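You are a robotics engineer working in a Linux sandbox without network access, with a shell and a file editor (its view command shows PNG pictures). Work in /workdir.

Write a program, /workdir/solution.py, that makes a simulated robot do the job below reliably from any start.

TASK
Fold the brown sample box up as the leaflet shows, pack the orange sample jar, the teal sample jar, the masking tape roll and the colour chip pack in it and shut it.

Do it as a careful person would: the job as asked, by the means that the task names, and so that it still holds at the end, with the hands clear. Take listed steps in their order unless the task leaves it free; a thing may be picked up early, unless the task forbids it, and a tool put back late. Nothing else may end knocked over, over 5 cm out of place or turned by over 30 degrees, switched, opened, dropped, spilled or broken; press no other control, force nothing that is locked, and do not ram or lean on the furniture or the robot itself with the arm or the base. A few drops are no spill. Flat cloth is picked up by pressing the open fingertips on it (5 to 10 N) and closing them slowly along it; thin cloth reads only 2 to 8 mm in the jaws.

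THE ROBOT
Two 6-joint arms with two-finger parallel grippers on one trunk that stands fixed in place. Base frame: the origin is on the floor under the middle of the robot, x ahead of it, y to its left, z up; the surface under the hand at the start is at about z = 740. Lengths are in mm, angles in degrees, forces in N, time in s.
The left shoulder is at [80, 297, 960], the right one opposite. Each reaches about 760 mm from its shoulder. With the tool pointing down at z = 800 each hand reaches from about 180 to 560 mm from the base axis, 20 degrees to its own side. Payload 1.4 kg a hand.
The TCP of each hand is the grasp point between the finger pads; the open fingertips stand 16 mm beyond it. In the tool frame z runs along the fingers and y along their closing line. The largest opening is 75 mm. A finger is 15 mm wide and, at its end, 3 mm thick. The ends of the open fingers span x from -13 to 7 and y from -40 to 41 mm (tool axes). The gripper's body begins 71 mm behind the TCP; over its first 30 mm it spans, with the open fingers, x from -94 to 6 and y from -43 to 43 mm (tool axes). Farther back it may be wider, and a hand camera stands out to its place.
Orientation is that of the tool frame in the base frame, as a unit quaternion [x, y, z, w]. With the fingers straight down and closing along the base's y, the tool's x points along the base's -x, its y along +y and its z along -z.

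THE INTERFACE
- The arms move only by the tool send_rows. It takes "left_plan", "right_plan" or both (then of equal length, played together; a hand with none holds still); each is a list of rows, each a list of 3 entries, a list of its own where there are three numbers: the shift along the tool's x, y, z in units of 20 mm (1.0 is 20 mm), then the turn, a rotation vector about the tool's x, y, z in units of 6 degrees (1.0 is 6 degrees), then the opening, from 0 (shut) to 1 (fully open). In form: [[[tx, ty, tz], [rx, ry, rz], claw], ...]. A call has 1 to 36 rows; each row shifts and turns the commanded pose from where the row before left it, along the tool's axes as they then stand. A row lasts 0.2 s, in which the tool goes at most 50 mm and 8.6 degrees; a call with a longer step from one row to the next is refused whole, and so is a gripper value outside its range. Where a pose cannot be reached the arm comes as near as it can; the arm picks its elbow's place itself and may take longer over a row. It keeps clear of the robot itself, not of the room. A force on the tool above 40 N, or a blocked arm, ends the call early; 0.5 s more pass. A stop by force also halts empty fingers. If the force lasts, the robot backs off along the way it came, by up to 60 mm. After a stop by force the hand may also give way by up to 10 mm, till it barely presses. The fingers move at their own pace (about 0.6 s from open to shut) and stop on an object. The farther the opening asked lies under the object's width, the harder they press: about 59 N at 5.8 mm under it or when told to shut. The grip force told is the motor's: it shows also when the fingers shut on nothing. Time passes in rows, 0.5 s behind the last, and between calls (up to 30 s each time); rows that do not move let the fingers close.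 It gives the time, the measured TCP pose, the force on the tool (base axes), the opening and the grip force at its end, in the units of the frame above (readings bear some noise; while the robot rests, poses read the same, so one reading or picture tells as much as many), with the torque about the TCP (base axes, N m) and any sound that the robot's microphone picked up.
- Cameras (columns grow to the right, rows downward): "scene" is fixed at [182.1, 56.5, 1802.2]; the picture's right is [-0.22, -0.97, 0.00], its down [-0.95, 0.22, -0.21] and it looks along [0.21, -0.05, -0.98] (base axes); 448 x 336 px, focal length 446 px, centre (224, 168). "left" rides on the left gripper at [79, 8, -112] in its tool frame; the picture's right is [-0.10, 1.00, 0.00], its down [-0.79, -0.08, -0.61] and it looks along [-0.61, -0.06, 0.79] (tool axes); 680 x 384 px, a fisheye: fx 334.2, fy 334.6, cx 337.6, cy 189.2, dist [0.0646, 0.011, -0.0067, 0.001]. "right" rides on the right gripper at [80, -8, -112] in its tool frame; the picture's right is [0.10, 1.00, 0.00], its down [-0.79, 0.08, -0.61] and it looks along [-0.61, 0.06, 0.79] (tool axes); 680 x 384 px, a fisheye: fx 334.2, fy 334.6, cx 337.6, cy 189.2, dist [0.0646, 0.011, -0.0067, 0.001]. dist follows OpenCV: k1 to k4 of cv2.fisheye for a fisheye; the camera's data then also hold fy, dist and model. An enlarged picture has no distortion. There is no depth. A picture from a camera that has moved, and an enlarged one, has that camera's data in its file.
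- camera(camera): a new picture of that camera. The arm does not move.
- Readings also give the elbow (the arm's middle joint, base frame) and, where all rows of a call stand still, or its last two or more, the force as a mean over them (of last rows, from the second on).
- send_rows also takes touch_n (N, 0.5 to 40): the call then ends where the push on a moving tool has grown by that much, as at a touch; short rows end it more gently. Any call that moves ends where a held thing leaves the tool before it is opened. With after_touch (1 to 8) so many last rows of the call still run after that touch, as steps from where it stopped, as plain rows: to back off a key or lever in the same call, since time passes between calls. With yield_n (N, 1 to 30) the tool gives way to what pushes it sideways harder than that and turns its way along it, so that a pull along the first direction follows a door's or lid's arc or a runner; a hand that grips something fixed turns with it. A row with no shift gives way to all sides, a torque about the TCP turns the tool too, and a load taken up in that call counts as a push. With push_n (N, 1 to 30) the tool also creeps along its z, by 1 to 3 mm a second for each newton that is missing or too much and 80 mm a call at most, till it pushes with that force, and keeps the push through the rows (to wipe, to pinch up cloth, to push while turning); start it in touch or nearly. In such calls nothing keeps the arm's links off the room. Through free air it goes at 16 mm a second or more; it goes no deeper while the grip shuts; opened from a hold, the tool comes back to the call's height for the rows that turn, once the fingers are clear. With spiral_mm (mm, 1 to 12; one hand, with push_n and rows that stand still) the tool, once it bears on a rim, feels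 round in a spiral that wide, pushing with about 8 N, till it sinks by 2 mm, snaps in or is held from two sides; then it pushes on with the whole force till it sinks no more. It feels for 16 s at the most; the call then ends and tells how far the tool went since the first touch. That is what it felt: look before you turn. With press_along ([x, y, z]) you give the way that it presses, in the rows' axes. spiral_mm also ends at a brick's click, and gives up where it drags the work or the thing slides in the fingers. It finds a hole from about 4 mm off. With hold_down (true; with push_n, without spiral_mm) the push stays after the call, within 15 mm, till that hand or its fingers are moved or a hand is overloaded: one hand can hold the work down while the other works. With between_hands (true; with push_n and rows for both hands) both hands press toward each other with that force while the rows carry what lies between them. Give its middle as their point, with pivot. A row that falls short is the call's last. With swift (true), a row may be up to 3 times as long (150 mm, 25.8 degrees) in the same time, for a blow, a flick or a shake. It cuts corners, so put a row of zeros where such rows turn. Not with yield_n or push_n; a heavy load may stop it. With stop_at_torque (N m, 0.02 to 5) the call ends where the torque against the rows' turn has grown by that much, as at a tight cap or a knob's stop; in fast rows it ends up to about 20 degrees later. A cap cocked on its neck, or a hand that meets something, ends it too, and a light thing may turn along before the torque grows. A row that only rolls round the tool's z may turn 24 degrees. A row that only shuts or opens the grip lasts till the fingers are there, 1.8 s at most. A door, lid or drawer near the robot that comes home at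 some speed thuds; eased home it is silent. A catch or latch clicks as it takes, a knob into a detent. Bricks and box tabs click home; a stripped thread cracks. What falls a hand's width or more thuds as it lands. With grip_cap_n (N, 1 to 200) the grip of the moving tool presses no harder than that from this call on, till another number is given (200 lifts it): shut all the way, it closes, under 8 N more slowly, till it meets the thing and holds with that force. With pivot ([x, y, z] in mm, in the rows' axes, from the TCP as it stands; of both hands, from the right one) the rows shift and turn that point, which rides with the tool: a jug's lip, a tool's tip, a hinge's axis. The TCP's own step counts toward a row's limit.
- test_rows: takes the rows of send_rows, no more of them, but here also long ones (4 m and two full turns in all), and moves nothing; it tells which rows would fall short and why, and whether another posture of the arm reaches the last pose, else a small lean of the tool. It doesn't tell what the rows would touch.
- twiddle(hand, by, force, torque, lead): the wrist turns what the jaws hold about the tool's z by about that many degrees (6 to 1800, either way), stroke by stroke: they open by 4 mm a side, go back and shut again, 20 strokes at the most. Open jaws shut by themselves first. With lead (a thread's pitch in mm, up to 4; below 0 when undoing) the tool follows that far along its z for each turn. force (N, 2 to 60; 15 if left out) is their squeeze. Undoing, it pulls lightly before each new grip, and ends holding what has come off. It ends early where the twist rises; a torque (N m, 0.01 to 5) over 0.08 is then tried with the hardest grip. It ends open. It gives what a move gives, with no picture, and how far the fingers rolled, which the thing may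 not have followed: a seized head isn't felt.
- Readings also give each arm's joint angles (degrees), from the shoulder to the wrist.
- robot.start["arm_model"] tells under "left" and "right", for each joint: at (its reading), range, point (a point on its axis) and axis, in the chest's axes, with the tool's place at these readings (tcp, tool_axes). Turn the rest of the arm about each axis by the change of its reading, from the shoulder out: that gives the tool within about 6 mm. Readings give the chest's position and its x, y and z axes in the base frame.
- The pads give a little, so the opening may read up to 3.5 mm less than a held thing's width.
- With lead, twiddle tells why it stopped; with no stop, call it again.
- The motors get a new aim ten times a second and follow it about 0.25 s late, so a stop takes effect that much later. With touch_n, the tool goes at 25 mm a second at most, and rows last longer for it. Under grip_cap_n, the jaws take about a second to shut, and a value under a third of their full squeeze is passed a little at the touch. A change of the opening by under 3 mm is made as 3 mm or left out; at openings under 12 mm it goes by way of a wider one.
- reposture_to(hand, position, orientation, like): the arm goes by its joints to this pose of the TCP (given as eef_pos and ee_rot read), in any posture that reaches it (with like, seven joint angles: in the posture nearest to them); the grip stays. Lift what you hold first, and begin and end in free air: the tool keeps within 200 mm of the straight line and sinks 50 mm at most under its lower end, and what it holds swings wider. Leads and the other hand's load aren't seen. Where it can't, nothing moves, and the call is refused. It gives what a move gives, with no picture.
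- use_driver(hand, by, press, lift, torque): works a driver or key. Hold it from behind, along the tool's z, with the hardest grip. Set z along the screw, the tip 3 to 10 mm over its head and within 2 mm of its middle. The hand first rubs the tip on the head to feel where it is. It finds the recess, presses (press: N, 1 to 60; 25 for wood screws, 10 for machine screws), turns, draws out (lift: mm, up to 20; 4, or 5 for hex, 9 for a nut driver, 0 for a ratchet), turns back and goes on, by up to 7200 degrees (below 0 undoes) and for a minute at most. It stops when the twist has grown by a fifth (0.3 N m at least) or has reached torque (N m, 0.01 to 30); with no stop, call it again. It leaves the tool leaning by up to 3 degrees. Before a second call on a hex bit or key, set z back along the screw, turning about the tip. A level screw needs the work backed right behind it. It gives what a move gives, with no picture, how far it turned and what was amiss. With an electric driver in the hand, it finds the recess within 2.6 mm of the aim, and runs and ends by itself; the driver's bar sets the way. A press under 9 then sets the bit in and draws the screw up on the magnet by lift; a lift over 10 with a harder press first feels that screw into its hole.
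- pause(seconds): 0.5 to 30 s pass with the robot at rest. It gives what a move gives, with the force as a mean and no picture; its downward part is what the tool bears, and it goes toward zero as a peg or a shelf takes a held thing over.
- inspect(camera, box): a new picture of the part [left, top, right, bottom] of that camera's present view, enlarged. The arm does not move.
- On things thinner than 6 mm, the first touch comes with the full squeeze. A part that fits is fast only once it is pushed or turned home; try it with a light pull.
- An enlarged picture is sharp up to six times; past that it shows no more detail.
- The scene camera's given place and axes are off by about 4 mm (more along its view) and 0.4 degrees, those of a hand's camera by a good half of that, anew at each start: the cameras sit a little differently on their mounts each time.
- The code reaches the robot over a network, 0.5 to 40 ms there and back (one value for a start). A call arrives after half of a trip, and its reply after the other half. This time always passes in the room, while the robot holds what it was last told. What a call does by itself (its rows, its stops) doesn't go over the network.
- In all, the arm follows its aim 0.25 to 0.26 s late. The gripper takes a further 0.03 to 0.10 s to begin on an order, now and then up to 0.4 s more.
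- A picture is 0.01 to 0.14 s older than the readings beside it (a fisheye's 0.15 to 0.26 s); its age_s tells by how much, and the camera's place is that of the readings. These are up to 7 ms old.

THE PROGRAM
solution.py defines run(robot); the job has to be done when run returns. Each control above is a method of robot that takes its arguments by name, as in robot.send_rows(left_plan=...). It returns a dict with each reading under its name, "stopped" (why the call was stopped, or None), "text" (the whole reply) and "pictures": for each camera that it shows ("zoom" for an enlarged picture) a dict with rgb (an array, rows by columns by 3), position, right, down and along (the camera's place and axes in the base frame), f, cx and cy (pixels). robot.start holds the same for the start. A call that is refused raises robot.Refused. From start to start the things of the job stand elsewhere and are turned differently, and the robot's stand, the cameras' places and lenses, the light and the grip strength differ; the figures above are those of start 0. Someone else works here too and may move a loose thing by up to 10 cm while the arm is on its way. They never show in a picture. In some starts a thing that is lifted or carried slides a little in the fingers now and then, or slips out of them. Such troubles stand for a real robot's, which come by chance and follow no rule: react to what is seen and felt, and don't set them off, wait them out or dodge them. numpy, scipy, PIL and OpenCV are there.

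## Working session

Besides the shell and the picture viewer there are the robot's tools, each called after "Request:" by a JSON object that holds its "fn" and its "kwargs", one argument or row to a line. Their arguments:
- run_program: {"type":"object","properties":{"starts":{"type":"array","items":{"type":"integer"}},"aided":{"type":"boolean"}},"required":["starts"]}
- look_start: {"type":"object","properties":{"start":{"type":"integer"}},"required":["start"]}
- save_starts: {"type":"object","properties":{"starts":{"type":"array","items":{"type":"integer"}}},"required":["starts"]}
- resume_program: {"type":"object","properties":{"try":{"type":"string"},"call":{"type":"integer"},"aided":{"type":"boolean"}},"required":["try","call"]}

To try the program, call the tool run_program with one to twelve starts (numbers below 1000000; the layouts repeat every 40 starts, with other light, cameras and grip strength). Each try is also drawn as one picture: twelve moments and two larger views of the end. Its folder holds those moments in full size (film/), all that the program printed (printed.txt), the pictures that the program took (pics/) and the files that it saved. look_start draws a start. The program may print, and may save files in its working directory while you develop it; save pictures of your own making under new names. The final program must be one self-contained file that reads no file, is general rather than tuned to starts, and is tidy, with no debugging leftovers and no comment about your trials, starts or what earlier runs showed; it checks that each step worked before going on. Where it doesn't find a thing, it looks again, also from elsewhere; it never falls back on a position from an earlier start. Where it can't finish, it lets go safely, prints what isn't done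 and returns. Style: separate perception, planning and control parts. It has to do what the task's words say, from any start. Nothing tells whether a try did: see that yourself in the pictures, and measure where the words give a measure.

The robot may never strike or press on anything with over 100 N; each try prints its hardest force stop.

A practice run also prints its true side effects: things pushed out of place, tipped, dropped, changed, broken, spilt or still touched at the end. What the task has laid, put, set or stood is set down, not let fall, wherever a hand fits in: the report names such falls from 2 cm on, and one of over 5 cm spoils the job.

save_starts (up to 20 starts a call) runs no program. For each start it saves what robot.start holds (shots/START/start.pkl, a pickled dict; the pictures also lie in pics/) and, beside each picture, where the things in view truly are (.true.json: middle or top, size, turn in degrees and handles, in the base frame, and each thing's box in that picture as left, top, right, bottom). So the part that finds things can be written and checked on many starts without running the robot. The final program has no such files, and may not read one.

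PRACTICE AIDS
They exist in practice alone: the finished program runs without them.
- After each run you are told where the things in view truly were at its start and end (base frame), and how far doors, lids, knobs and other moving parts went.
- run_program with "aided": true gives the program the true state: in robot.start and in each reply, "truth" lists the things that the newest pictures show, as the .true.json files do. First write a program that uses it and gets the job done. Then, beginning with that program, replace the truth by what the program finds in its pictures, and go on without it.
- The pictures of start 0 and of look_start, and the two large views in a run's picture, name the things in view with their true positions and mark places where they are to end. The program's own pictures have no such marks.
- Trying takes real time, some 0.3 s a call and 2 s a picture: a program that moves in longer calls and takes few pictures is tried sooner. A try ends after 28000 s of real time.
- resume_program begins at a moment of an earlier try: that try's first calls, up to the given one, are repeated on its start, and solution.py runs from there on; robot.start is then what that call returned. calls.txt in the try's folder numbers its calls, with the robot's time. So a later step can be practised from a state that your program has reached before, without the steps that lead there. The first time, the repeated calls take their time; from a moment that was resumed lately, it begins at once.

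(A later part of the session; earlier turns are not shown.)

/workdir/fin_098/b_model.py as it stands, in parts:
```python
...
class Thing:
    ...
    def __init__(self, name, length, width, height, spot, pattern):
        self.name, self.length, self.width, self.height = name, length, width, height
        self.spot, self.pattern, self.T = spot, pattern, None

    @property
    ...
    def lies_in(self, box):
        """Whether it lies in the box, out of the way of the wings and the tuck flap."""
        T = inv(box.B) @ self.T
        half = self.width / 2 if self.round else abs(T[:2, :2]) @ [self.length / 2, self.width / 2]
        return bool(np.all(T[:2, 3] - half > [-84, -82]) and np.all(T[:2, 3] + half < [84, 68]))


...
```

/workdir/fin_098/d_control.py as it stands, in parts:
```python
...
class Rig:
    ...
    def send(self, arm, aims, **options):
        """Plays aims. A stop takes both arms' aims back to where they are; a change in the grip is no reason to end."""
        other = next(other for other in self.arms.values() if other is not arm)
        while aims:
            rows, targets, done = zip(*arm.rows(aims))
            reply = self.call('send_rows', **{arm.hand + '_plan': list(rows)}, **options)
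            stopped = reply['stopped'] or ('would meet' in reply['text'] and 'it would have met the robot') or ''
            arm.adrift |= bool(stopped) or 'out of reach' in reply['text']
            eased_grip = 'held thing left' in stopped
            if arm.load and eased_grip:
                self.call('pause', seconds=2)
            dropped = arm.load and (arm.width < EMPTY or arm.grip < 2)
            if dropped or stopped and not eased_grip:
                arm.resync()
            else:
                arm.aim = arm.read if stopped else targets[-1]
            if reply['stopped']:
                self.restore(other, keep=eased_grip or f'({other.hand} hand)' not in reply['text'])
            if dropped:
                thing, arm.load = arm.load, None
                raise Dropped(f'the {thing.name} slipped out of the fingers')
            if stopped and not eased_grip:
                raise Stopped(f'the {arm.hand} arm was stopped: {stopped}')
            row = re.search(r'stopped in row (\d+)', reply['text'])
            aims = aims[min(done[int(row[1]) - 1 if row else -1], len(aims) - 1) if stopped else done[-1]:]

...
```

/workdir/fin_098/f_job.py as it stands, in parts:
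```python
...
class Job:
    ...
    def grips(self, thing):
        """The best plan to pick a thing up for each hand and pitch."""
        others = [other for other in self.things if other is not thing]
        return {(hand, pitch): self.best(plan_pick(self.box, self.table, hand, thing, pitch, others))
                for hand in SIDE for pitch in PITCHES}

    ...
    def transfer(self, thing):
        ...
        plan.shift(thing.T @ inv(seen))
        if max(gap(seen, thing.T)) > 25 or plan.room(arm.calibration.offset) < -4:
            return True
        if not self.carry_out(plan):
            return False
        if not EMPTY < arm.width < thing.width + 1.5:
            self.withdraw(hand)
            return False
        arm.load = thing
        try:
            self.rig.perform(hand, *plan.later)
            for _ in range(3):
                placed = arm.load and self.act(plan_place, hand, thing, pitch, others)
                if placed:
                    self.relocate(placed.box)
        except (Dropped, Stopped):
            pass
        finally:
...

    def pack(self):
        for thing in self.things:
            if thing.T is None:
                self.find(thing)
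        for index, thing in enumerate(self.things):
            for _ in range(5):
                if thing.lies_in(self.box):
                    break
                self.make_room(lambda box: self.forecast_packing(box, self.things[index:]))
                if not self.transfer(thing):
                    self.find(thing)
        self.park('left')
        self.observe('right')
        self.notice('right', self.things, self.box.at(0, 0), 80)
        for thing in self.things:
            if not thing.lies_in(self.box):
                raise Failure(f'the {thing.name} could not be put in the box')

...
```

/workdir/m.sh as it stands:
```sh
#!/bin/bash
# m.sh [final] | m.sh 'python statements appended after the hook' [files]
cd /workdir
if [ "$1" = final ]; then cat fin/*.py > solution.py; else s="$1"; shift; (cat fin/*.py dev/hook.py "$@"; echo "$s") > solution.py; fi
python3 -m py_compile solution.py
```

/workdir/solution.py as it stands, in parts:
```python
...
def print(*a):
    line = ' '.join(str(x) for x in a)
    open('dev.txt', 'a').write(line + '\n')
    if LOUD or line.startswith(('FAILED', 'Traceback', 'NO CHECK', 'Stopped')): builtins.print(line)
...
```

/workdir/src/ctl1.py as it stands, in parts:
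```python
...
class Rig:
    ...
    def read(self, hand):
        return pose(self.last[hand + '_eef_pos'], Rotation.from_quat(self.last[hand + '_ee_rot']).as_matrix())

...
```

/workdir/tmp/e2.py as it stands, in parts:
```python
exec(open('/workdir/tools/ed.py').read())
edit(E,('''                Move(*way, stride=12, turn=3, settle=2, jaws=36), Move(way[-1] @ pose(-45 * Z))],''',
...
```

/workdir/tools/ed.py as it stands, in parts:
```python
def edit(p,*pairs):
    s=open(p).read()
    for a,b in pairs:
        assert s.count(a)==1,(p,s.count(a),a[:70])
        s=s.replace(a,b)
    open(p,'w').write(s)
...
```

```bash
cd /workdir && cat > tmp/e3.py <<'E'
exec(open('/workdir/tools/ed.py').read())
edit(B,('''        self.spot, self.pattern, self.T = spot, pattern, None
''','''        self.spot, self.pattern, self.T, self.fell = spot, pattern, None, False
'''))
edit(D,('''                thing, arm.load = arm.load, None
''','''                thing, arm.load = arm.load, None
                thing.fell = True
'''))
edit(F,('''        arm.load = thing
        try:''','''        arm.load, thing.fell = thing, False
        try:'''),
('''    def pack(self):
''','''    def packed(self, thing):
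        """A thing that fell into the box still has to be set down in its spot, if the fingers fit round it."""
        return thing.lies_in(self.box) and not (thing.fell and max(map(self.rating, self.grips(thing).values())) > 0)

    def pack(self):
'''),
('''                if thing.lies_in(self.box):
                    break
''','''                if self.packed(thing):
                    break
'''))
E
python3 tmp/e3.py; sed -n 30,200p fin/a_geometry.py; sed -n 1,356p fin/c_vision.py
```

```text
TIP = 16.0
SIDE = {'left': 1, 'right': -1}
LIMITS = np.array([[-148, 173], [-88, 118], [2, 175], [-88, 88], [2, 178], [-118, 118]], float)


def unit(v):
    v = np.asarray(v, float)
    return v / np.maximum(np.linalg.norm(v, axis=-1, keepdims=True), 1e-9)


def sin(degrees):
    return np.sin(np.radians(degrees))


def cos(degrees):
    return np.cos(np.radians(degrees))


def bearing(x, y):
    return np.degrees(np.arctan2(y, x))


def rot(axis, degrees):
    return cv2.Rodrigues(unit(axis) * np.radians(degrees))[0]


def rotvec(R):
    return np.degrees(Rotation.from_matrix(R).as_rotvec())


def pose(p=(0, 0, 0), R=None):
    T = np.eye(4)
    T[:3, 3] = p
    if R is not None:
        T[:3, :3] = R
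    return T


def nudge(x):
    """Pose from three shifts and a rotation vector."""
    return pose(x[:3], cv2.Rodrigues(np.radians(np.array(x[3:6], float)))[0])


def inv(T):
    return pose(-T[:3, :3].T @ T[:3, 3], T[:3, :3].T)


def apply(T, points):
    return np.asarray(points, float) @ T[:3, :3].T + T[:3, 3]


def moved(points, shifts):
    """The same points under each of several poses."""
    return points @ shifts[:, :3, :3].swapaxes(1, 2) + shifts[:, None, :3, 3]


def about(point, axis, degrees):
    R = rot(axis, degrees)
    return pose(point - R @ point, R)


def axes(z, x):
    """Tool orientation whose fingers point along z and whose camera side faces x."""
    z = unit(z)
    x = unit(np.asarray(x, float) - np.dot(x, z) * z)
    return np.column_stack([x, np.cross(z, x), z])


DOWN = axes(-Z, -X)


def tip_pose(tip, R, y=0.0):
    """Tool pose that puts a fingertip, y along the closing line from the middle, at a point."""
    return pose(np.asarray(tip, float) - R @ np.array([0, y, TIP]), R)


def blend(A, B, s):
    R = A[:3, :3] @ cv2.Rodrigues(np.radians(s * rotvec(A[:3, :3].T @ B[:3, :3])))[0]
    return pose((1 - s) * A[:3, 3] + s * B[:3, 3], R)


def gap(A, B):
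    return np.linalg.norm(A[:3, 3] - B[:3, 3]), np.linalg.norm(rotvec(A[:3, :3].T @ B[:3, :3]))


def solve_arm(hand, T):
    """Elbow-up joint angles for tool poses, and the length by which the arm could still stretch."""
    s = SIDE[hand]
    x, y, z, p = (np.moveaxis(T[..., :3, column], -1, 0) for column in range(4))
    w = p - 166.3 * z - 44 * x
    ahead, aside, up = w[0] - 60, w[1] - 300 * s, w[2] - 960
    yaw = np.arctan2(aside, ahead)
    radial = lambda v: np.cos(yaw) * v[0] + np.sin(yaw) * v[1]
    pitch = np.arctan2(radial(z), z[2]) % (2 * np.pi)
    swing = np.arccos(np.clip(s * (np.sin(yaw) * z[0] - np.cos(yaw) * z[1]), -1, 1))
    square = lambda v: np.cos(pitch) * radial(v) - np.sin(pitch) * v[2]
    roll = s * np.arctan2(square(y), square(x))
    r, h = np.hypot(ahead, aside) - 20 - 74 * np.sin(pitch), up - 74 * np.cos(pitch)
    a, b, crank = 264.0, np.hypot(60, 245), np.arctan2(60, 245)
    d = np.hypot(r, h)
    bend = np.arccos(np.clip((d * d - a * a - b * b) / (2 * a * b), -1, 1))
    shoulder = np.arctan2(r, h) - np.arctan2(b * np.sin(bend), a + b * np.cos(bend))
    elbow = bend + crank
    return np.degrees(np.stack([-s * yaw, shoulder, elbow, pitch - shoulder - elbow, swing, roll], -1)), a + b - d


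def joints(hand, T):
    return solve_arm(hand, T)[0]


def linkage(hand, q):
    """Tool pose for six joint angles, with a point on each joint's axis and that axis."""
    s = SIDE[hand]
    rest = np.array([[60, 300 * s, 960], [80, 300 * s, 960], [80, 300 * s, 1224], [20, 300 * s, 1469],
                     [20, 300 * s, 1543], [20, 300 * s, 1543]], float)
    T, points, directions = np.eye(4), [], []
    for point, axis, angle in zip(rest, (-s * Z, Y, Y, Y, -s * X, Y), q):
        points.append(apply(T, point))
        directions.append(T[:3, :3] @ axis)
        T = T @ about(point, axis, angle)
    return T @ pose([64, 133.7 * s, 1543], axes(-s * Y, X)), np.array(points), np.array(directions)


def chain(hand, q):
    return linkage(hand, q)[0]


def joint_torques(hand, q, wrench):
    """Torques (N m) with which the tool exerts a force (N) and a moment about the TCP (N mm)."""
    T, points, directions = linkage(hand, q)
    return ((np.cross(T[:3, 3] - points, wrench[:3]) + wrench[3:]) * directions).sum(1) / 1000


BALLS = np.array([[-15, 0, -13, 1], [87, 0, -121, 1], [-41, 0, -68, 1], [-44, 0, -166, 1.0]])
RADII = np.array([53, 27, 79, 36])


def body_clearance(T):
    """Distance of the hand, as balls round its fingers, camera, body and wrist, from the platform and the arms' columns."""
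    x, y, z = np.moveaxis(T[..., :3, :] @ BALLS.T, -2, 0)
    platform = np.hypot(np.maximum(x - PLATFORM, 0), np.maximum(z - 847, 0)) - RADII
    column = np.hypot(x - 84, abs(y) - 300) - RADII - 25
    return np.minimum(platform[..., :3].min(-1), column[..., 1::2].min(-1))


def room(hand, T, offset=0):
    """How far tool poses lie inside what the arm can do; negative where it cannot take them."""
    q, stretch = solve_arm(hand, T)
    free = np.minimum(q - offset - LIMITS[:, 0], LIMITS[:, 1] - q + offset).min(-1)
    return np.minimum(np.minimum(stretch, free), (body_clearance(T) - 8) / 2)


def hand_shape():
    """Points on one finger, with y from its pad, and on the hand's body and camera."""
    finger = [(x, y, TIP - s) for s in range(8, 81, 8) for y in (0, min(3 + 0.3 * s, 24))
              for x in np.linspace(np.interp(s, (0, 20, 40, 54, 64, 70), (-6, -23, -40, -58, -78, -98)), 7, 3 + s // 10)]
    block = lambda *spans: list(itertools.product(*(np.linspace(a, b, int((b - a) / 18) + 2) for a, b in spans)))
    body = block((-96, 6), (-43, 43), (-88, -66)) + block((-73, -15), (-29, 29), (-200, -100))
    return np.array(finger), np.array(body + block((72, 100), (-20, 20), (-138, -107)))


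FINGER, BODY = hand_shape()


def hand_points(T, width):
    finger = FINGER + [0, width / 2, 0]
    return apply(T, np.r_[finger, finger * [1, -1, 1], BODY])


# ---------------------------------------------------------------- perception

def ramp(x, low, high):
    return np.clip((x - low) / (high - low), 0, 1)


def blur(image, sigma):
    return cv2.GaussianBlur(image.astype(np.float32), (0, 0), sigma)


def sample(image, pixels):
    """Values at pixel positions; zero outside the picture."""
    return ndimage.map_coordinates(image, [pixels[..., 1], pixels[..., 0]], order=1)


BROWN = np.array([0.187, 0.292])


class View:
    """A picture with its camera. `free` marks the pixels that no hand hides, `cast` is the camera's colour cast."""

    def __init__(self, picture, cast=(0, 0)):
        self.rgb = picture['rgb']
        self.T = pose(picture['position'], Rotation.from_matrix(
            np.column_stack([picture['right'], picture['down'], picture['along']])).as_matrix())
        self.f = np.array([picture['f'], picture.get('fy', picture['f'])])
        self.c = np.array([picture['cx'], picture['cy']]) - 0.5
        self.dist = picture.get('dist') if picture.get('model') == 'fisheye' else None
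        self.free = np.pad(np.ones(np.array(self.rgb.shape[:2]) - 6, np.float32), 3)
        self.cast = cast

    @property
    def eye(self):
        return self.T[:3, 3]

    def project(self, points):
        p = apply(inv(self.T), points)
        if self.dist is None:
            return p[..., :2] / np.maximum(p[..., 2:], 1e-3) * self.f + self.c
        r = np.maximum(np.hypot(p[..., 0], p[..., 1]), 1e-9)
        t = np.minimum(np.arctan2(r, p[..., 2]), 1.6)
        return p[..., :2] * (t * self.stretch(t) / r)[..., None] * self.f + self.c

    def stretch(self, t):
        k, t2 = self.dist, t * t
        return 1 + t2 * (k[0] + t2 * (k[1] + t2 * (k[2] + t2 * k[3])))

    def rays(self, pixels):
        m = (np.asarray(pixels, float) - self.c) / self.f
        if self.dist is None:
            d = np.concatenate([m, np.ones_like(m[..., :1])], -1)
        else:
            t = r = np.maximum(np.hypot(m[..., 0], m[..., 1]), 1e-9)
            for _ in range(8):
                t = r / self.stretch(t)
            d = np.concatenate([m * (np.sin(t) / r)[..., None], np.cos(t)[..., None]], -1)
        return unit(d) @ self.T[:3, :3].T

    def on_plane(self, pixels, z):
        d = self.rays(pixels)
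        return self.eye + d * ((z - self.eye[2]) / d[..., 2:])

    def hide_hand(self, T, width):
        """Marks the fingers and the body of a hand as hidden."""
        profile = [(0, -6), (20, -23), (40, -40), (54, -58), (64, -78), (72, -98), (82, -98)]
        parts = [list(itertools.product((-96, 8), np.linspace(-50, 50, 5), (-64, -100)))]
        for side in (1, -1):
            parts.append([(x, side * (width / 2 + y), TIP - s) for s, back in profile
                          for x in (8, back) for y in (0, 3 + 0.33 * s)])
        mask = np.zeros(self.free.shape, np.uint8)
        for part in parts:
            cv2.fillConvexPoly(mask, cv2.convexHull(self.project(apply(T, part)).astype(np.int32)), 1)
        self.free[cv2.dilate(mask, np.ones((15, 15))) > 0] = 0

    def hide(self, points, radius):
        """Marks balls round some points as hidden."""
        for pixel, far in zip(self.project(points), np.linalg.norm(points - self.eye, axis=1)):
            if abs(pixel).max() < 2000:
                cv2.circle(self.free, pixel.astype(int).tolist(), int(self.f[0] * radius / far), 0, -1)

    def chroma(self):
        """Logarithms of red over green and of green over blue, both without the cast, and of the brightness."""
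        red, green, blue = np.moveaxis(np.log(blur(self.rgb, 0.6) + 4), -1, 0)
        return red - green - self.cast[0], green - blue - self.cast[1], (red + green + blue) / 3

    def balance(self, blank):
        """Takes the colour cast from the pixels that show the flat blank."""
        red, yellow, light = self.chroma()
        rows, columns = np.indices(red.shape)
        u, v, _ = np.moveaxis(apply(inv(blank.B), self.on_plane(np.dstack([columns, rows]), TABLE)), -1, 0)
        card = (abs(u) < 80) & (v > -330) & (v < 180) & (self.free > 0)
        card &= (abs(red - BROWN[0]) < 0.2) & (abs(yellow - BROWN[1]) < 0.17) & (light > 4.2)
        if card.sum() > 200:
            self.cast = np.median([red[card], yellow[card]], 1) - BROWN + self.cast


def outline_samples(spacing=5.0):
    """Points along all panels' outlines: panel, place, direction, outward normal, and whether flutes show."""
    rows = []
    for index, (_, _, _, outline) in enumerate(PANELS.values()):
        corners = np.c_[outline, np.zeros(len(outline))]
        for a, b in zip(corners, np.roll(corners, -1, 0)):
            count, along = int(np.linalg.norm(b - a) / spacing), unit(b - a)
            outward = np.cross(along, Z)
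            for s in (np.arange(count) + 0.5) / max(count, 1):
                point = a + s * (b - a)
                joined = any(cv2.pointPolygonTest(np.float32(other[3]), (point + 0.7 * outward)[:2].tolist(), False) > 0
                             for other in PANELS.values())
                rows.append((index, point, along, outward, abs(along[1]) > 0.6 and not joined))
    return [np.array(column) for column in zip(*rows)]


SAMPLES = outline_samples()
CARRIES = np.array([[hinge in lineage(name) for hinge in HINGES] for name in PANELS])


def first_hit(poses, eye, points):
    """Where each ray from the eye meets the card, as a share of the way to its point (inf: nowhere), and its normal there."""
    shares = []
    for name, (normals, offsets) in PLANES.items():
        P = poses[name]
        turned = normals @ P[:3, :3].T
        rate = turned @ (points - eye).T
        share = (offsets - turned @ (eye - P[:3, 3]))[:, None] / np.where(abs(rate) < 1e-9, 1e-9, rate)
        enter, leave = np.where(rate < 0, share, 0).max(0), np.where(rate >= 0, share, np.inf).min(0)
        shares.append(np.where(enter < leave, enter, np.inf))
    return np.min(shares, 0), np.array([poses[name][:3, 2] for name in PLANES])[np.argmin(shares, 0)]


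OUTLINE, SHADE, FLUTES = range(3)


class Marks:
    """What a picture should show of a box: its outline, edges before card of another shade, and dark flutes."""

    def __init__(self, view, box, every=1):
        poses = box.poses()
        panel, point, along, outward, fluted = (column[::every] for column in SAMPLES)
        P = np.array(list(poses.values()))[panel]
        turn = lambda vectors: np.einsum('nij,nj->ni', P[:, :3, :3], vectors)
        point, along, outward, up = turn(point) + P[:, :3, 3], turn(along), turn(outward), P[:, :3, 2]
        sight, distance = unit(view.eye - point), np.linalg.norm(view.eye - point, axis=1)
        facing, above = (sight * outward).sum(1), (sight * up).sum(1)
        face = np.where(facing > 0, -np.sign(above), np.sign(above))[:, None] * up
        rim, away = point + CARD / 2 * face, outward + face
        seen = np.flatnonzero(sample(view.free, view.project(point)) > 0.9)
        probes = np.r_[(rim + 0.4 * away)[seen], (rim + 3 * away)[seen], (point + 0.4 * outward)[seen]]
        share, behind = first_hit(poses, view.eye, probes)
        beside, beyond, edge = (share.reshape(3, -1) - 1) * distance[seen]
        unlike = abs((behind[len(seen):2 * len(seen)] * up[seen]).sum(1)) < 0.8
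        flutes = (fluted & (facing * CARD * view.f[0] / distance > 3))[seen] & (edge > 0)
        kinds = [np.isinf(beside) & np.isinf(beyond),
                 np.isfinite(beside + beyond) & (beside > 6) & (beyond > 6) & unlike & ~flutes, flutes]
        self.kind, index = np.nonzero(kinds)
        index = seen[index]
        self.panel, self.point = panel[index], np.where(self.kind[:, None] == FLUTES, point[index], rim[index])
        self.pixel = view.project(self.point)
        across = unit(view.project(self.point + along[index]) - self.pixel) @ [[0, 1], [-1, 0]]
        outside = view.project(self.point + 0.4 * away[index]) - self.pixel
        self.normal = across * np.sign((across * outside).sum(1))[:, None]
        self.view, self.poses = view, poses

    def jacobian(self):
        """Pixels that each mark moves across itself for each mm and degree of the box's numbers."""
        pull = np.stack([((self.view.project(self.point + 0.1 * axis) - self.pixel) * self.normal).sum(1) * 10
                         for axis in (X, Y, Z)], 1)
        moment, B = np.cross(self.point, pull), self.poses['base']
        swing = lambda point, axis: (moment @ axis - pull @ np.cross(axis, point)) * np.pi / 180
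        columns = list((pull @ B[:3, :3]).T) + [swing(B[:3, 3], axis) for axis in B[:3, :3].T]
        for name, carried in zip(HINGES, CARRIES[self.panel].T):
            _, point, axis, _ = PANELS[name]
            columns.append(carried * swing(apply(self.poses[name], [*point, 0]), self.poses[name][:3, :3] @ axis))
        return np.array(columns).T


ADRIFT = [20, 20, 20, 8, 8, 8]
LEVEL = [20, 20, 1.2, 0.3, 0.3, 8]
HELD = [8, 8, 1.2, 0.3, 0.3, 0.5]
MEASURED = [2.5, 2.5, 1.5, 0.3, 0.3, 0.7]


def foreknowledge(loose, spread=LEVEL):
    """What is known of the box's pose and creases before a picture, as an information matrix."""
    return np.diag(np.array(spread + [12 if name in loose else 1 for name in HINGES], float) ** -2)


class Sight:
    """Fits the model of the box to one picture."""

    def __init__(self, view):
        self.view = view
        red, yellow, light = view.chroma()
        red, yellow = red - BROWN[0], yellow - BROWN[1]
        self.card = (ramp(red, -0.2, -0.04) * ramp(yellow - 1.5 * np.maximum(red, 0), 0.55, 0.3)).astype(np.float32)
        filled = cv2.morphologyEx(light, cv2.MORPH_CLOSE, np.ones((7, 7)))
        self.holes = ramp(filled - light, 0.12, 0.6) * ramp(blur(self.card, 0.8), 0.3, 0.6)
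        self.light, self.blurred = light, {}

    def response(self, marks, pixels, scale):
        """How well pixels (marks by alternatives) show their marks, from 0 to 1."""
        if scale not in self.blurred:
            sigma = max(scale, 1.2)
            self.blurred[scale] = (blur(self.card, 0.6 * scale), blur(self.light, 0.6 * scale),
                                   blur(self.holes, sigma) * (1.5 + 1.2 * sigma))
        card, light, holes = self.blurred[scale]
        step = 1.3 * scale * marks.normal[:, None]
        inner, outer, response = pixels - step, pixels + step, np.zeros(pixels.shape[:2])
        outline, shade, flutes = (marks.kind == kind for kind in (OUTLINE, SHADE, FLUTES))
        inside, outside = sample(card, inner), sample(card, outer)
        contrast = abs(sample(light, inner) - sample(light, outer))
        response[outline] = (inside - outside + 0.7 * inside * ramp(outside, 0.3, 0.6) * contrast / (contrast + 0.25))[outline]
        response[shade] = (contrast / (contrast + 0.12) * ramp((inside + outside) / 2, 0.5, 0.8))[shade]
        response[flutes] = np.tanh(sample(holes, pixels[flutes]))
        return response

    def merit(self, marks, pixels, scale):
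        shown = sample(self.view.free, pixels) > 0.9
        return ((self.response(marks, pixels, scale) - 0.3) * shown).sum(0)

    def seek_place(self, box, reach, turn, scale):
        """The best place on the table within a reach and a turn of the present one."""
        marks = Marks(self.view, box, every=2)
        spacing = scale * np.linalg.norm(self.view.eye - box.at(0, 0)) / self.view.f[0]
        steps = lambda limit, step: np.linspace(-limit, limit, 2 * int(limit / step + 1) + 1)
        shifts = np.array(list(itertools.product(steps(reach, spacing), steps(reach, spacing), [0])))
        middle, found = marks.point.mean(0) if len(marks.point) else box.at(0, 0), []
        for angle in steps(turn, 0.35 * spacing):
            D = about(middle, Z, angle)
            merit = self.merit(marks, self.view.project(apply(D, marks.point)[:, None] + shifts), scale)
            merit -= 0.5 * (np.linalg.norm(shifts, axis=1) / reach + abs(angle) / turn)
            found.append((merit.max(), angle, pose(shifts[merit.argmax()]) @ D))
        return box.changed(max(found, key=lambda entry: entry[:2])[2] @ box.B)

    def seek_angles(self, box, ranges, earlier):
        """The best angles of some creases by this picture and earlier ones, each with the pose that it gave the box."""
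        def merit(angles):
            marks = [(sight, Marks(sight.view, box.changed(B, **angles), every=2)) for sight, B in [(self, box.B), *earlier]]
            return (sum(sight.merit(each, each.pixel[:, None], 3)[0] for sight, each in marks)
                    - 0.01 * sum(abs(angle - box.angles[name]) for name, angle in angles.items()))

        angles = {name: box.angles[name] for name in ranges}
        for name, (low, high) in list(ranges.items()) * min(len(ranges), 2):
            step = 2 if name in ('back', 'lid') else 4
            angles = max(({**angles, name: angle} for angle in np.arange(low, high + step, step)), key=merit)
        return box.changed(**angles)

    def locate(self, box, loose, ranges, earlier=(), held=False):
        """Finds the box, first near where it is expected; `ranges` gives creases that may be anywhere between two angles.

        A box that a hand holds cannot have turned.
        """
        fits, guesses, turn = [], [box], 1 if held else 6
        if len(ranges) > 1:
            guesses += [box.changed(**dict(zip(ranges, angles)))
                        for angles in itertools.product(*(np.linspace(*span, 4)[1:3] for span in ranges.values()))]
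        for wide in (False, True):
            if not any(fit.share() > 0.72 for fit in fits):
                places = [self.seek_place(self.seek_place(guess, 20 * turn + 10, 5 * turn, 12) if wide else guess, 18, turn, 5)
                          for guess in guesses]
                states = places[:1] + [self.seek_angles(placed, ranges, earlier) for placed in places if ranges]
                fits += [self.refine(state, loose, HELD if held else LEVEL) for state in states]
        return max(fits, key=lambda fit: fit.found.sum() - 0.7 * len(fit.found))

    def align(self, box):
        """Finds the box where another look, which may have been the other hand's, has just shown it."""
        near = self.refine(box, spread=MEASURED, radii=(12, 8, 5, 3, 2))
        wide = self.refine(self.seek_place(near.box, 20, 2, 4), spread=MEASURED) if near.share() < 0.75 else near
        return wide if wide.share() > near.share() + 0.15 else near

    def locate_flat(self, box, wide):
        """Finds the flat blank when the camera's height and tilt are in doubt too."""
        if wide:
            box = self.seek_place(box, 120, 20, 14)
        return self.refine(self.seek_place(box, 25, 6, 7), spread=ADRIFT, radii=(24, 16, 10, 6, 4, 3, 2))

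    def refine(self, box, loose=(), spread=LEVEL, radii=(8, 5, 3, 2)):
        """Least squares on the marks."""
        prior = foreknowledge(loose, spread)
        total = np.zeros(len(prior))
        for radius in radii:
            marks = Marks(self.view, box)
            offsets = np.arange(-radius, radius + 0.1, 0.25)
            pixels = marks.pixel[:, None] + offsets[:, None] * marks.normal[:, None]
            response = self.response(marks, pixels, 1) * (sample(self.view.free, pixels) > 0.9)
            best = (response * (1 - 0.3 * (offsets / radius) ** 2)).argmax(1)
            near = np.maximum(response - 0.7 * response[np.arange(len(best)), best, None], 0)
            near *= abs(offsets - offsets[best, None]) < 2.1
            miss = (near * offsets).sum(1) / np.maximum(near.sum(1), 1e-9)
            trust = ramp(response.max(1), 0.25, 0.6) * np.where(marks.kind == OUTLINE, 1, 0.6)
            J, change = marks.jacobian(), np.zeros(len(prior))
            for _ in range(6):
                weight = trust / (1 + ((miss - J @ change) / (0.3 + 0.2 * radius)) ** 2)
                information = J.T @ (J * weight[:, None]) + prior
                change = np.linalg.solve(information, J.T @ (weight * miss) - prior @ total)
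            total += change
            box = Box(box.B @ nudge(change), {name: box.angles[name] + turn for name, turn in zip(HINGES, change[6:])})
        found = (trust > 0.2) & (abs(miss - J @ change) < 1.3)
        return Fit(box, np.linalg.inv(information), marks.panel, found)


class Fit:
    """A box as fitted to a picture."""

    def __init__(self, box, covariance, panels, found):
        self.box, self.covariance, self.panels, self.found = box, covariance, panels, found

    def share(self, name=None):
        """Share of the marks that were found: of all, or of those that a crease carries."""
        chosen = CARRIES[self.panels, HINGES.index(name)] if name else np.ones(len(self.found), bool)
        return self.found[chosen].sum() / (chosen.sum() + 2)

    def spread(self, name):
        index = 6 + HINGES.index(name)
        return np.sqrt(self.covariance[index, index])

    @property
    def firm(self):
        deviation = np.sqrt(np.diag(self.covariance))
        return self.share() > 0.55 and deviation[:2].max() < 1.5 and deviation[5] < 0.7


GRID = 5.0
MAP_X, MAP_Y = np.arange(50, 900, GRID), np.arange(-800, 600, GRID)


def top_map(view, image, z=TABLE):
    """An image of a view laid out on a level plane, rows along x and columns along y."""
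    points = np.stack(np.broadcast_arrays(MAP_X[:, None], MAP_Y, z), -1)
    return sample(image * view.free, view.project(points))


def find_blank(view):
    """The flat blank in a picture of the whole table, which is balanced by it."""
    view.balance(match_blank(view))
    return match_blank(view)


def match_blank(view):
    card = 2 * top_map(view, Sight(view).card).astype(np.float32) - 0.7
    found = []
    for turn in range(-70, 71, 2):
        shape = np.zeros((161, 161), np.uint8)
        for panel in PANELS.values():
            corners = np.array(panel[3]) @ rot(Z, turn)[:2, :2].T / GRID + 80
            cv2.fillConvexPoly(shape, np.round(corners[:, ::-1] * 16).astype(np.int32), 1, shift=4)
        template = 3.0 * shape - 2.0 * cv2.dilate(shape, np.ones((9, 9)))
        merit = cv2.filter2D(card, -1, template, borderType=cv2.BORDER_CONSTANT)
        i, j = np.unravel_index(merit.argmax(), merit.shape)
        found.append((merit[i, j] / shape.sum(), MAP_X[i], MAP_Y[j], turn))
    return Box(box_pose(*max(found)[1:]))


def largest_patch(mask):
    labels, count = ndimage.label(mask)
```

```bash
cd /workdir && ./m.sh final && cp -r fin fin_099 && cp solution.py solution_099.py && python3 -c "
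import importlib.util
s=importlib.util.spec_from_file_location('s','solution.py'); m=importlib.util.module_from_spec(s); s.loader.exec_module(m); print(m.run)" && wc -l solution.py && grep -nE "truth|pickle|open\(|print\(|DEV" solution.py
```

```text
<function run at 0x7f3415a6d580>
2297 solution.py
1190:    def footprint(self):
1249:        low = moved(plans[0].footprint(), shifts)
2295:            print(f'Stopped because {failure}. Not done: ' + ', '.join(name for _, name in steps[index:]) + '.')
```

Request:
{"fn": "run_program", "kwargs": {
  "starts": [201,202,205,206,211,215,216,218,219,221,222,224],
  "aided": false
}}

```text
start 201: the program ran to its end; ended at 1826 s after 880 calls; force stops 0; side effects: none; picture: runs/099_start201/film.png
truly, at the start (base frame, mm): brown sample box middle [389.0, -294.0, 741.0], turned -161.0 degrees; orange sample jar middle [331.0, 59.0, 759.0], turned -73.0 degrees; brown sample box inside top [390.0, -296.0, 743.0], turned -161.0 degrees; teal sample jar middle [353.0, -14.0, 759.0], turned -73.0 degrees; masking tape roll middle [417.0, 83.0, 753.0], turned -163.0 degrees; colour chip pack middle [440.0, 11.0, 753.0], turned -73.0 degrees; brown sample box right front ear middle [241.0, -226.0, 741.0], turned to -0.0 degrees (shut 90.0, open 0.0); folded teal t-shirt middle [414.0, 278.0, 792.0], turned -90.0 degrees; brown sample box right side middle [277.0, -332.0, 741.0], turned to -0.0 degrees (shut 90.0, open 0.0); brown sample box front wall middle [353.0, -187.0, 741.0], turned to -0.0 degrees (shut 90.0, open 0.0); brown sample box wall top middle [343.0, -159.0, 741.0], turned to 0.0 degrees (shut 90.0, open 0.0); folded teal t-shirt middle [427.0, 277.0, 771.0], turned -89.0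 degrees; brown sample box inner wall middle [334.0, -131.0, 741.0], turned to 0.0 degrees (shut 90.0, open 0.0); folded teal t-shirt middle [418.0, 280.0, 750.0], turned -91.0 degrees; brown sample box right back ear middle [314.0, -439.0, 741.0], turned to 0.0 degrees (shut 90.0, open 0.0); brown sample box back wall middle [426.0, -402.0, 741.0], turned to -0.0 degrees (shut 90.0, open 0.0)
truly, at the end (base frame, mm): brown sample box middle [452.0, -233.0, 741.0], turned 180.0 degrees; orange sample jar middle [462.0, -281.0, 758.0], turned -55.0 degrees; teal sample jar middle [404.0, -278.0, 758.0], turned 146.0 degrees; masking tape roll middle [486.0, -209.0, 752.0], turned -125.0 degrees; colour chip pack middle [415.0, -207.0, 752.0], turned -149.0 degrees; folded teal t-shirt middle [414.0, 278.0, 792.0], turned -90.0 degrees; folded teal t-shirt middle [427.0, 277.0, 771.0], turned -89.0 degrees; brown sample box right back ear middle [389.0, -316.0, 768.0], turned to 89.5 degrees (shut 90.0, open 0.0); folded teal t-shirt middle [418.0, 280.0, 750.0], turned -91.0 degrees; brown sample box back wall middle [451.0, -321.0, 768.0], turned to 87.9 degrees (shut 90.0, open 0.0); sanding block middle [357.0, -775.0, 758.0], turned -90.0 degrees; brown sample box right lid wing middle [366.0, -237.0, 771.0], turned to 93.9 degrees (shut 90.0, open 0.0); mini roller sleeve middle [267.0, -821.0, 770.0], turned 180.0 degrees; brown sample box right side middle [360.0, -233.0, 768.0], turned to 89.6 degrees (shut 90.0, open 0.0); brown sample box lid middle [452.0, -240.0, 792.0], turned to 94.2 degrees (shut 90.0, open 0.0); stencil brush middle [267.0, -879.0, 781.0], turned 180.0 degrees
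truly, parts that move: brown sample box right front ear turns from 90 (shut) to 0 (open) degrees: -0 at the start, -39.4 to 146.4 on the way, 89.6 at the end; brown sample box right side turns from 90 (shut) to 0 (open) degrees: -0 at the start, -0 to 149.5 on the way, 89.6 at the end; brown sample box front wall turns from 90 (shut) to 0 (open) degrees: -0 at the start, -0.2 to 90.6 on the way, 89.5 at the end; brown sample box wall top turns from 90 (shut) to 0 (open) degrees: 0 at the start, -1.5 to 91.5 on the way, 87.8 at the end; brown sample box inner wall turns from 90 (shut) to 0 (open) degrees: 0 at the start, 0 to 134.3 on the way, 92.5 at the end; brown sample box right back ear turns from 90 (shut) to 0 (open) degrees: 0 at the start, -39.4 to 147 on the way, 89.5 at the end; brown sample box back wall turns from 90 (shut) to 0 (open) degrees: -0 at the start, -1.4 to 90.5 on the way, 87.9 at the end; brown sample box left front ear turns from 90 (shut) to 0 (open) degrees: -0 at the start, -27.8 to 146.5 on the way, 89.6 at the end

start 202: the program ran to its end; ended at 1727 s after 830 calls; force stops 0; side effects: none; picture: runs/099_start202/film.png
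truly, at the start (base frame, mm): brown sample box middle [454.0, -108.0, 741.0], turned 174.0 degrees; orange sample jar middle [427.0, 251.0, 759.0], turned -94.0 degrees; brown sample box inside top [453.0, -109.0, 743.0], turned 174.0 degrees; teal sample jar middle [422.0, 175.0, 759.0], turned -94.0 degrees; masking tape roll middle [517.0, 243.0, 753.0], turned 176.0 degrees; colour chip pack middle [512.0, 167.0, 753.0], turned -94.0 degrees; brown sample box right side middle [336.0, -95.0, 741.0], turned to 0.0 degrees (shut 90.0, open 0.0); brown sample box right back ear middle [324.0, -207.0, 741.0], turned to 0.0 degrees (shut 90.0, open 0.0); brown sample box right front ear middle [348.0, 17.0, 741.0], turned to -0.0 degrees (shut 90.0, open 0.0); picking tray middle [473.0, 210.0, 747.0], turned -94.0 degrees; brown sample box back wall middle [442.0, -220.0, 741.0], turned to -0.0 degrees (shut 90.0, open 0.0); brown sample box front wall middle [466.0, 5.0, 741.0], turned to -0.0 degrees (shut 90.0, open 0.0); folded teal t-shirt middle [514.0, 478.0, 792.0], turned -90.0 degrees; brown sample box right lid wing middle [323.0, -320.0, 741.0], turned to 0.0 degrees (shut 90.0, open 0.0); brown sample box wall top middle [469.0, 35.0, 741.0], turned to -0.0 degrees (shut 90.0, open 0.0); brown sample box inner wall middle [472.0, 64.0, 741.0], turned to -0.0 degrees (shut 90.0, open 0.0)
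truly, at the end (base frame, mm): brown sample box middle [399.0, -65.0, 741.0], turned -173.0 degrees; brown sample box inside top [399.0, -67.0, 743.0], turned -173.0 degrees; teal sample jar middle [358.0, -113.0, 758.0], turned 35.0 degrees; masking tape roll middle [433.0, -37.0, 752.0], turned 143.0 degrees; colour chip pack middle [362.0, -51.0, 752.0], turned -142.0 degrees; mini roller sleeve middle [367.0, -621.0, 770.0], turned -180.0 degrees; stencil brush middle [367.0, -679.0, 781.0], turned -180.0 degrees; folded teal t-shirt middle [514.0, 478.0, 792.0], turned -90.0 degrees; sanding block middle [457.0, -575.0, 758.0], turned -90.0 degrees; folded teal t-shirt middle [527.0, 477.0, 771.0], turned -89.0 degrees; folded teal t-shirt middle [518.0, 480.0, 750.0], turned -91.0 degrees; pink tape roll middle [367.0, -746.0, 749.0], turned -180.0 degrees; picking tray middle [482.0, 212.0, 747.0], turned -95.0 degrees; green tape roll middle [367.0, -829.0, 749.0], turned -180.0 degrees; brown sample box right back ear middle [348.0, -156.0, 768.0], turned to 89.6 degrees (shut 90.0, open 0.0)
truly, parts that move: brown sample box right side turns from 90 (shut) to 0 (open) degrees: 0 at the start, 0 to 147.4 on the way, 89.7 at the end; brown sample box right back ear turns from 90 (shut) to 0 (open) degrees: 0 at the start, -26.8 to 146.6 on the way, 89.6 at the end; brown sample box right front ear turns from 90 (shut) to 0 (open) degrees: -0 at the start, -26.5 to 146.7 on the way, 89.6 at the end; brown sample box back wall turns from 90 (shut) to 0 (open) degrees: -0 at the start, -1.5 to 90.5 on the way, 87.7 at the end; brown sample box front wall turns from 90 (shut) to 0 (open) degrees: -0 at the start, -0.3 to 90.7 on the way, 89.5 at the end;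 brown sample box right lid wing turns from 90 (shut) to 0 (open) degrees: 0 at the start, 0 to 150.7 on the way, 88.5 at the end; brown sample box wall top turns from 90 (shut) to 0 (open) degrees: -0 at the start, -0.6 to 90.8 on the way, 87.9 at the end; brown sample box inner wall turns from 90 (shut) to 0 (open) degrees: -0 at the start, -0 to 121.4 on the way, 91.3 at the end

start 205: the program ran to its end; ended at 1833 s after 892 calls; force stops 1, the hardest at 40 N; side effects: none; picture: runs/099_start205/film.png
truly, at the start (base frame, mm): brown sample box middle [521.0, -169.0, 741.0], turned 167.0 degrees; orange sample jar middle [527.0, 232.0, 759.0], turned -85.0 degrees; brown sample box inside top [521.0, -171.0, 743.0], turned 167.0 degrees; teal sample jar middle [533.0, 156.0, 759.0], turned -85.0 degrees; masking tape roll middle [616.0, 237.0, 753.0], turned -175.0 degrees; colour chip pack middle [623.0, 162.0, 753.0], turned -85.0 degrees; brown sample box right side middle [406.0, -142.0, 741.0], turned to 0.0 degrees (shut 90.0, open 0.0); brown sample box right front ear middle [432.0, -33.0, 741.0], turned to -0.0 degrees (shut 90.0, open 0.0); brown sample box right back ear middle [380.0, -252.0, 741.0], turned to 0.0 degrees (shut 90.0, open 0.0); folded teal t-shirt middle [564.0, 428.0, 792.0], turned -90.0 degrees; brown sample box right lid wing middle [365.0, -363.0, 741.0], turned to 0.0 degrees (shut 90.0, open 0.0); brown sample box front wall middle [547.0, -59.0, 741.0], turned to -0.0 degrees (shut 90.0, open 0.0); folded teal t-shirt middle [577.0, 427.0, 771.0], turned -89.0 degrees; brown sample box back wall middle [495.0, -279.0, 741.0], turned to -0.0 degrees (shut 90.0, open 0.0); folded teal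 t-shirt middle [568.0, 430.0, 750.0], turned -91.0 degrees; brown sample box wall top middle [554.0, -30.0, 741.0], turned to -0.0 degrees (shut 90.0, open 0.0)
truly, at the end (base frame, mm): brown sample box middle [466.0, -76.0, 741.0], turned -173.0 degrees; orange sample jar middle [487.0, -121.0, 758.0], turned -137.0 degrees; brown sample box inside top [467.0, -78.0, 743.0], turned -173.0 degrees; teal sample jar middle [431.0, -126.0, 758.0], turned -178.0 degrees; masking tape roll middle [508.0, -42.0, 752.0], turned -147.0 degrees; colour chip pack middle [429.0, -61.0, 752.0], turned 178.0 degrees; mini roller sleeve middle [417.0, -671.0, 770.0], turned 180.0 degrees; stencil brush middle [417.0, -729.0, 781.0], turned 180.0 degrees; folded teal t-shirt middle [564.0, 428.0, 792.0], turned -90.0 degrees; sanding block middle [507.0, -625.0, 758.0], turned -90.0 degrees; folded teal t-shirt middle [577.0, 427.0, 771.0], turned -89.0 degrees; folded teal t-shirt middle [568.0, 430.0, 750.0], turned -91.0 degrees; pink tape roll middle [417.0, -796.0, 749.0], turned 180.0 degrees
truly, parts that move: brown sample box right side turns from 90 (shut) to 0 (open) degrees: 0 at the start, 0 to 146.7 on the way, 89.7 at the end; brown sample box right front ear turns from 90 (shut) to 0 (open) degrees: -0 at the start, -24.4 to 146.6 on the way, 89.6 at the end; brown sample box right back ear turns from 90 (shut) to 0 (open) degrees: 0 at the start, -24.7 to 145.6 on the way, 89.5 at the end; brown sample box right lid wing turns from 90 (shut) to 0 (open) degrees: 0 at the start, 0 to 153.2 on the way, 89.9 at the end; brown sample box front wall turns from 90 (shut) to 0 (open) degrees: -0 at the start, -0.1 to 90.6 on the way, 89.5 at the end; brown sample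 box back wall turns from 90 (shut) to 0 (open) degrees: -0 at the start, -0.6 to 90.5 on the way, 87.7 at the end; brown sample box wall top turns from 90 (shut) to 0 (open) degrees: -0 at the start, -0.3 to 89.6 on the way, 86.6 at the end; brown sample box lid turns from 90 (shut) to 0 (open) degrees: 0 at the start, -0.3 to 94.6 on the way, 94.6 at the end

start 206: the program ran to its end; ended at 1818 s after 865 calls; force stops 1, the hardest at 40 N; side effects: none; picture: runs/099_start206/film.png
truly, at the start (base frame, mm): brown sample box middle [419.0, -106.0, 741.0], turned -174.0 degrees; orange sample jar middle [320.0, 238.0, 759.0], turned -76.0 degrees; brown sample box inside top [420.0, -108.0, 743.0], turned -174.0 degrees; teal sample jar middle [339.0, 164.0, 759.0], turned -76.0 degrees; masking tape roll middle [408.0, 258.0, 753.0], turned -166.0 degrees; colour chip pack middle [427.0, 185.0, 753.0], turned -76.0 degrees; brown sample box right side middle [302.0, -119.0, 741.0], turned to -0.0 degrees (shut 90.0, open 0.0); brown sample box right front ear middle [290.0, -7.0, 741.0], turned to -0.0 degrees (shut 90.0, open 0.0); picking tray middle [376.0, 213.0, 747.0], turned -76.0 degrees; brown sample box right back ear middle [314.0, -231.0, 741.0], turned to 0.0 degrees (shut 90.0, open 0.0); brown sample box front wall middle [407.0, 7.0, 741.0], turned to -0.0 degrees (shut 90.0, open 0.0); brown sample box wall top middle [404.0, 36.0, 741.0], turned to 0.0 degrees (shut 90.0, open 0.0); folded teal t-shirt middle [414.0, 478.0, 792.0], turned -90.0 degrees; brown sample box inner wall middle [401.0, 66.0, 741.0], turned to 0.0 degrees (shut 90.0, open 0.0); folded teal t-shirt middle [427.0, 477.0, 771.0],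 turned -89.0 degrees; brown sample box back wall middle [432.0, -219.0, 741.0], turned to -0.0 degrees (shut 90.0, open 0.0)
truly, at the end (base frame, mm): brown sample box middle [403.0, -69.0, 741.0], turned -170.0 degrees; teal sample jar middle [369.0, -119.0, 758.0], turned -25.0 degrees; masking tape roll middle [443.0, -35.0, 752.0], turned 121.0 degrees; colour chip pack middle [366.0, -53.0, 752.0], turned -139.0 degrees; folded teal t-shirt middle [414.0, 478.0, 792.0], turned -90.0 degrees; mini roller sleeve middle [267.0, -621.0, 770.0], turned -180.0 degrees; folded teal t-shirt middle [427.0, 477.0, 771.0], turned -89.0 degrees; stencil brush middle [267.0, -679.0, 781.0], turned -180.0 degrees; sanding block middle [357.0, -575.0, 758.0], turned -90.0 degrees; folded teal t-shirt middle [418.0, 480.0, 750.0], turned -91.0 degrees; pink tape roll middle [267.0, -746.0, 749.0], turned -180.0 degrees; picking tray middle [376.0, 213.0, 747.0], turned -76.0 degrees; green tape roll middle [267.0, -829.0, 749.0], turned -180.0 degrees; wooden caddy middle [478.0, -775.0, 775.0], turned -90.0 degrees
truly, parts that move: brown sample box right side turns from 90 (shut) to 0 (open) degrees: -0 at the start, -0 to 145.4 on the way, 89.7 at the end; brown sample box right front ear turns from 90 (shut) to 0 (open) degrees: -0 at the start, -25.5 to 145.2 on the way, 89.6 at the end; brown sample box right back ear turns from 90 (shut) to 0 (open) degrees: 0 at the start, -25.4 to 145.7 on the way, 89.5 at the end; brown sample box front wall turns from 90 (shut) to 0 (open) degrees: -0 at the start, -0.1 to 90.6 on the way, 89.5 at the end; brown sample box wall top turns from 90 (shut) to 0 (open) degrees: 0 at the start, -0.4 to 91.2 on the way, 87.9 at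 the end; brown sample box inner wall turns from 90 (shut) to 0 (open) degrees: 0 at the start, 0 to 124.5 on the way, 91.3 at the end; brown sample box back wall turns from 90 (shut) to 0 (open) degrees: -0 at the start, -0.7 to 90.5 on the way, 87.8 at the end; brown sample box right lid wing turns from 90 (shut) to 0 (open) degrees: 0 at the start, 0 to 154.9 on the way, 90.9 at the end

start 211: the program ran to its end; ended at 1882 s after 892 calls; force stops 0; side effects: none; picture: runs/099_start211/film.png
truly, at the start (base frame, mm): brown sample box middle [372.0, -251.0, 741.0], turned -177.0 degrees; orange sample jar middle [351.0, 112.0, 759.0], turned -86.0 degrees; brown sample box inside top [372.0, -252.0, 743.0], turned -177.0 degrees; teal sample jar middle [357.0, 36.0, 759.0], turned -86.0 degrees; masking tape roll middle [441.0, 117.0, 753.0], turned -176.0 degrees; colour chip pack middle [447.0, 41.0, 753.0], turned -86.0 degrees; brown sample box right front ear middle [248.0, -145.0, 741.0], turned to -0.0 degrees (shut 90.0, open 0.0); brown sample box front wall middle [365.0, -138.0, 741.0], turned to -0.0 degrees (shut 90.0, open 0.0); brown sample box wall top middle [364.0, -108.0, 741.0], turned to -0.0 degrees (shut 90.0, open 0.0); brown sample box right side middle [254.0, -257.0, 741.0], turned to 0.0 degrees (shut 90.0, open 0.0); brown sample box inner wall middle [362.0, -78.0, 741.0], turned to -0.0 degrees (shut 90.0, open 0.0); picking tray middle [402.0, 78.0, 747.0], turned -86.0 degrees; brown sample box left front ear middle [483.0, -132.0, 741.0], turned to -0.0 degrees (shut 90.0, open 0.0); brown sample box right back ear middle [260.0, -370.0, 741.0], turned to 0.0 degrees (shut 90.0, open 0.0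); brown sample box left side middle [490.0, -244.0, 741.0], turned to 0.0 degrees (shut 90.0, open 0.0); folded teal t-shirt middle [414.0, 328.0, 792.0], turned -90.0 degrees
truly, at the end (base frame, mm): brown sample box middle [431.0, -181.0, 741.0], turned 167.0 degrees; orange sample jar middle [410.0, -222.0, 758.0], turned -140.0 degrees; brown sample box inside top [430.0, -182.0, 743.0], turned 167.0 degrees; teal sample jar middle [362.0, -209.0, 758.0], turned -138.0 degrees; masking tape roll middle [474.0, -163.0, 752.0], turned 153.0 degrees; colour chip pack middle [396.0, -146.0, 752.0], turned -161.0 degrees; folded teal t-shirt middle [414.0, 328.0, 792.0], turned -90.0 degrees; folded teal t-shirt middle [427.0, 327.0, 771.0], turned -89.0 degrees; folded teal t-shirt middle [418.0, 330.0, 750.0], turned -91.0 degrees; mini roller sleeve middle [267.0, -771.0, 770.0], turned 180.0 degrees; sanding block middle [357.0, -725.0, 758.0], turned -90.0 degrees; stencil brush middle [267.0, -829.0, 781.0], turned 180.0 degrees; brown sample box right back ear middle [351.0, -248.0, 768.0], turned to 89.8 degrees (shut 90.0, open 0.0); brown sample box back wall middle [411.0, -266.0, 768.0], turned to 87.7 degrees (shut 90.0, open 0.0); picking tray middle [403.0, 82.0, 747.0], turned -87.0 degrees
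truly, parts that move: brown sample box right front ear turns from 90 (shut) to 0 (open) degrees: -0 at the start, -18.2 to 141.8 on the way, 89.6 at the end; brown sample box front wall turns from 90 (shut) to 0 (open) degrees: -0 at the start, -0.2 to 91 on the way, 89.5 at the end; brown sample box wall top turns from 90 (shut) to 0 (open) degrees: -0 at the start, -1.5 to 90.5 on the way, 86.8 at the end; brown sample box right side turns from 90 (shut) to 0 (open) degrees: 0 at the start, 0 to 142.7 on the way, 89.7 at the end; brown sample box inner wall turns from 90 (shut) to 0 (open) degrees: -0 at the start, -0 to 126.7 on the way, 92.4 at the end; brown sample box left front ear turns from 90 (shut) to 0 (open) degrees: -0 at the start, -24.6 to 146.3 on the way, 89.6 at the end; brown sample box right back ear turns from 90 (shut) to 0 (open) degrees: 0 at the start, -18.2 to 150.8 on the way, 89.8 at the end; brown sample box left side turns from 90 (shut) to 0 (open) degrees: 0 at the start, 0 to 146.6 on the way, 89.7 at the end

start 215: the program ran to its end; ended at 1753 s after 829 calls; force stops 0; side effects: none; picture: runs/099_start215/film.png
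truly, at the start (base frame, mm): brown sample box middle [446.0, -170.0, 741.0], turned 173.0 degrees; orange sample jar middle [469.0, 157.0, 759.0], turned -99.0 degrees; brown sample box inside top [446.0, -171.0, 743.0], turned 173.0 degrees; teal sample jar middle [457.0, 82.0, 759.0], turned -99.0 degrees; masking tape roll middle [557.0, 141.0, 753.0], turned 171.0 degrees; colour chip pack middle [545.0, 66.0, 753.0], turned -99.0 degrees; brown sample box right side middle [328.0, -156.0, 741.0], turned to -0.0 degrees (shut 90.0, open 0.0); brown sample box right front ear middle [341.0, -44.0, 742.0], turned to -0.0 degrees (shut 90.0, open 0.0); brown sample box right back ear middle [316.0, -268.0, 741.0], turned to 0.0 degrees (shut 90.0, open 0.0); brown sample box front wall middle [459.0, -57.0, 741.0], turned to -0.0 degrees (shut 90.0, open 0.0); folded teal t-shirt middle [514.0, 378.0, 792.0], turned -90.0 degrees; brown sample box wall top middle [462.0, -27.0, 741.0], turned to 0.0 degrees (shut 90.0, open 0.0); brown sample box inner wall middle [465.0, 2.0, 741.0], turned to 0.0 degrees (shut 90.0, open 0.0); folded teal t-shirt middle [527.0, 377.0, 771.0], turned -89.0 degrees; folded teal t-shirt middle [518.0, 380.0, 750.0], turned -91.0 degrees; brown sample box back wall middle [433.0, -282.0, 742.0], turned to 0.0 degrees (shut 90.0, open 0.0)
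truly, at the end (base frame, mm): brown sample box middle [419.0, -165.0, 741.0], turned 178.0 degrees; orange sample jar middle [430.0, -212.0, 758.0], turned -142.0 degrees; brown sample box inside top [419.0, -166.0, 743.0], turned 178.0 degrees; teal sample jar middle [371.0, -208.0, 758.0], turned 179.0 degrees; masking tape roll middle [460.0, -139.0, 752.0], turned -171.0 degrees; colour chip pack middle [380.0, -142.0, 752.0], turned 168.0 degrees; mini roller sleeve middle [367.0, -721.0, 770.0], turned 180.0 degrees; folded teal t-shirt middle [514.0, 378.0, 792.0], turned -90.0 degrees; folded teal t-shirt middle [527.0, 377.0, 771.0], turned -89.0 degrees; sanding block middle [457.0, -675.0, 758.0], turned -90.0 degrees; folded teal t-shirt middle [518.0, 380.0, 750.0], turned -91.0 degrees; stencil brush middle [367.0, -779.0, 781.0], turned 180.0 degrees; brown sample box right back ear middle [354.0, -246.0, 768.0], turned to 89.5 degrees (shut 90.0, open 0.0); brown sample box back wall middle [416.0, -252.0, 768.0], turned to 87.7 degrees (shut 90.0, open 0.0); pink tape roll middle [367.0, -846.0, 749.0], turned 180.0 degrees; brown sample box right lid wing middle [332.0, -166.0, 770.0], turned to 90.6 degrees (shut 90.0, open 0.0)
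truly, parts that move: brown sample box right side turns from 90 (shut) to 0 (open) degrees: -0 at the start, -0 to 151.5 on the way, 89.7 at the end; brown sample box right front ear turns from 90 (shut) to 0 (open) degrees: -0 at the start, -40 to 146.5 on the way, 89.6 at the end; brown sample box right back ear turns from 90 (shut) to 0 (open) degrees: 0 at the start, -40.3 to 145.3 on the way, 89.5 at the end; brown sample box front wall turns from 90 (shut) to 0 (open) degrees: -0 at the start, -0.3 to 90.6 on the way, 89.5 at the end; brown sample box wall top turns from 90 (shut) to 0 (open) degrees: 0 at the start, -0.3 to 89.5 on the way, 86.4 at the end; brown sample box inner wall turns from 90 (shut) to 0 (open) degrees: 0 at the start, 0 to 121.8 on the way, 93.6 at the end; brown sample box back wall turns from 90 (shut) to 0 (open) degrees: 0 at the start, -1.3 to 90.5 on the way, 87.7 at the end; brown sample box right lid wing turns from 90 (shut) to 0 (open) degrees: 0 at the start, 0 to 154.4 on the way, 90.6 at the end

start 216: the program ran to its end; ended at 1737 s after 813 calls; force stops 0; side effects: none; picture: runs/099_start216/film.png
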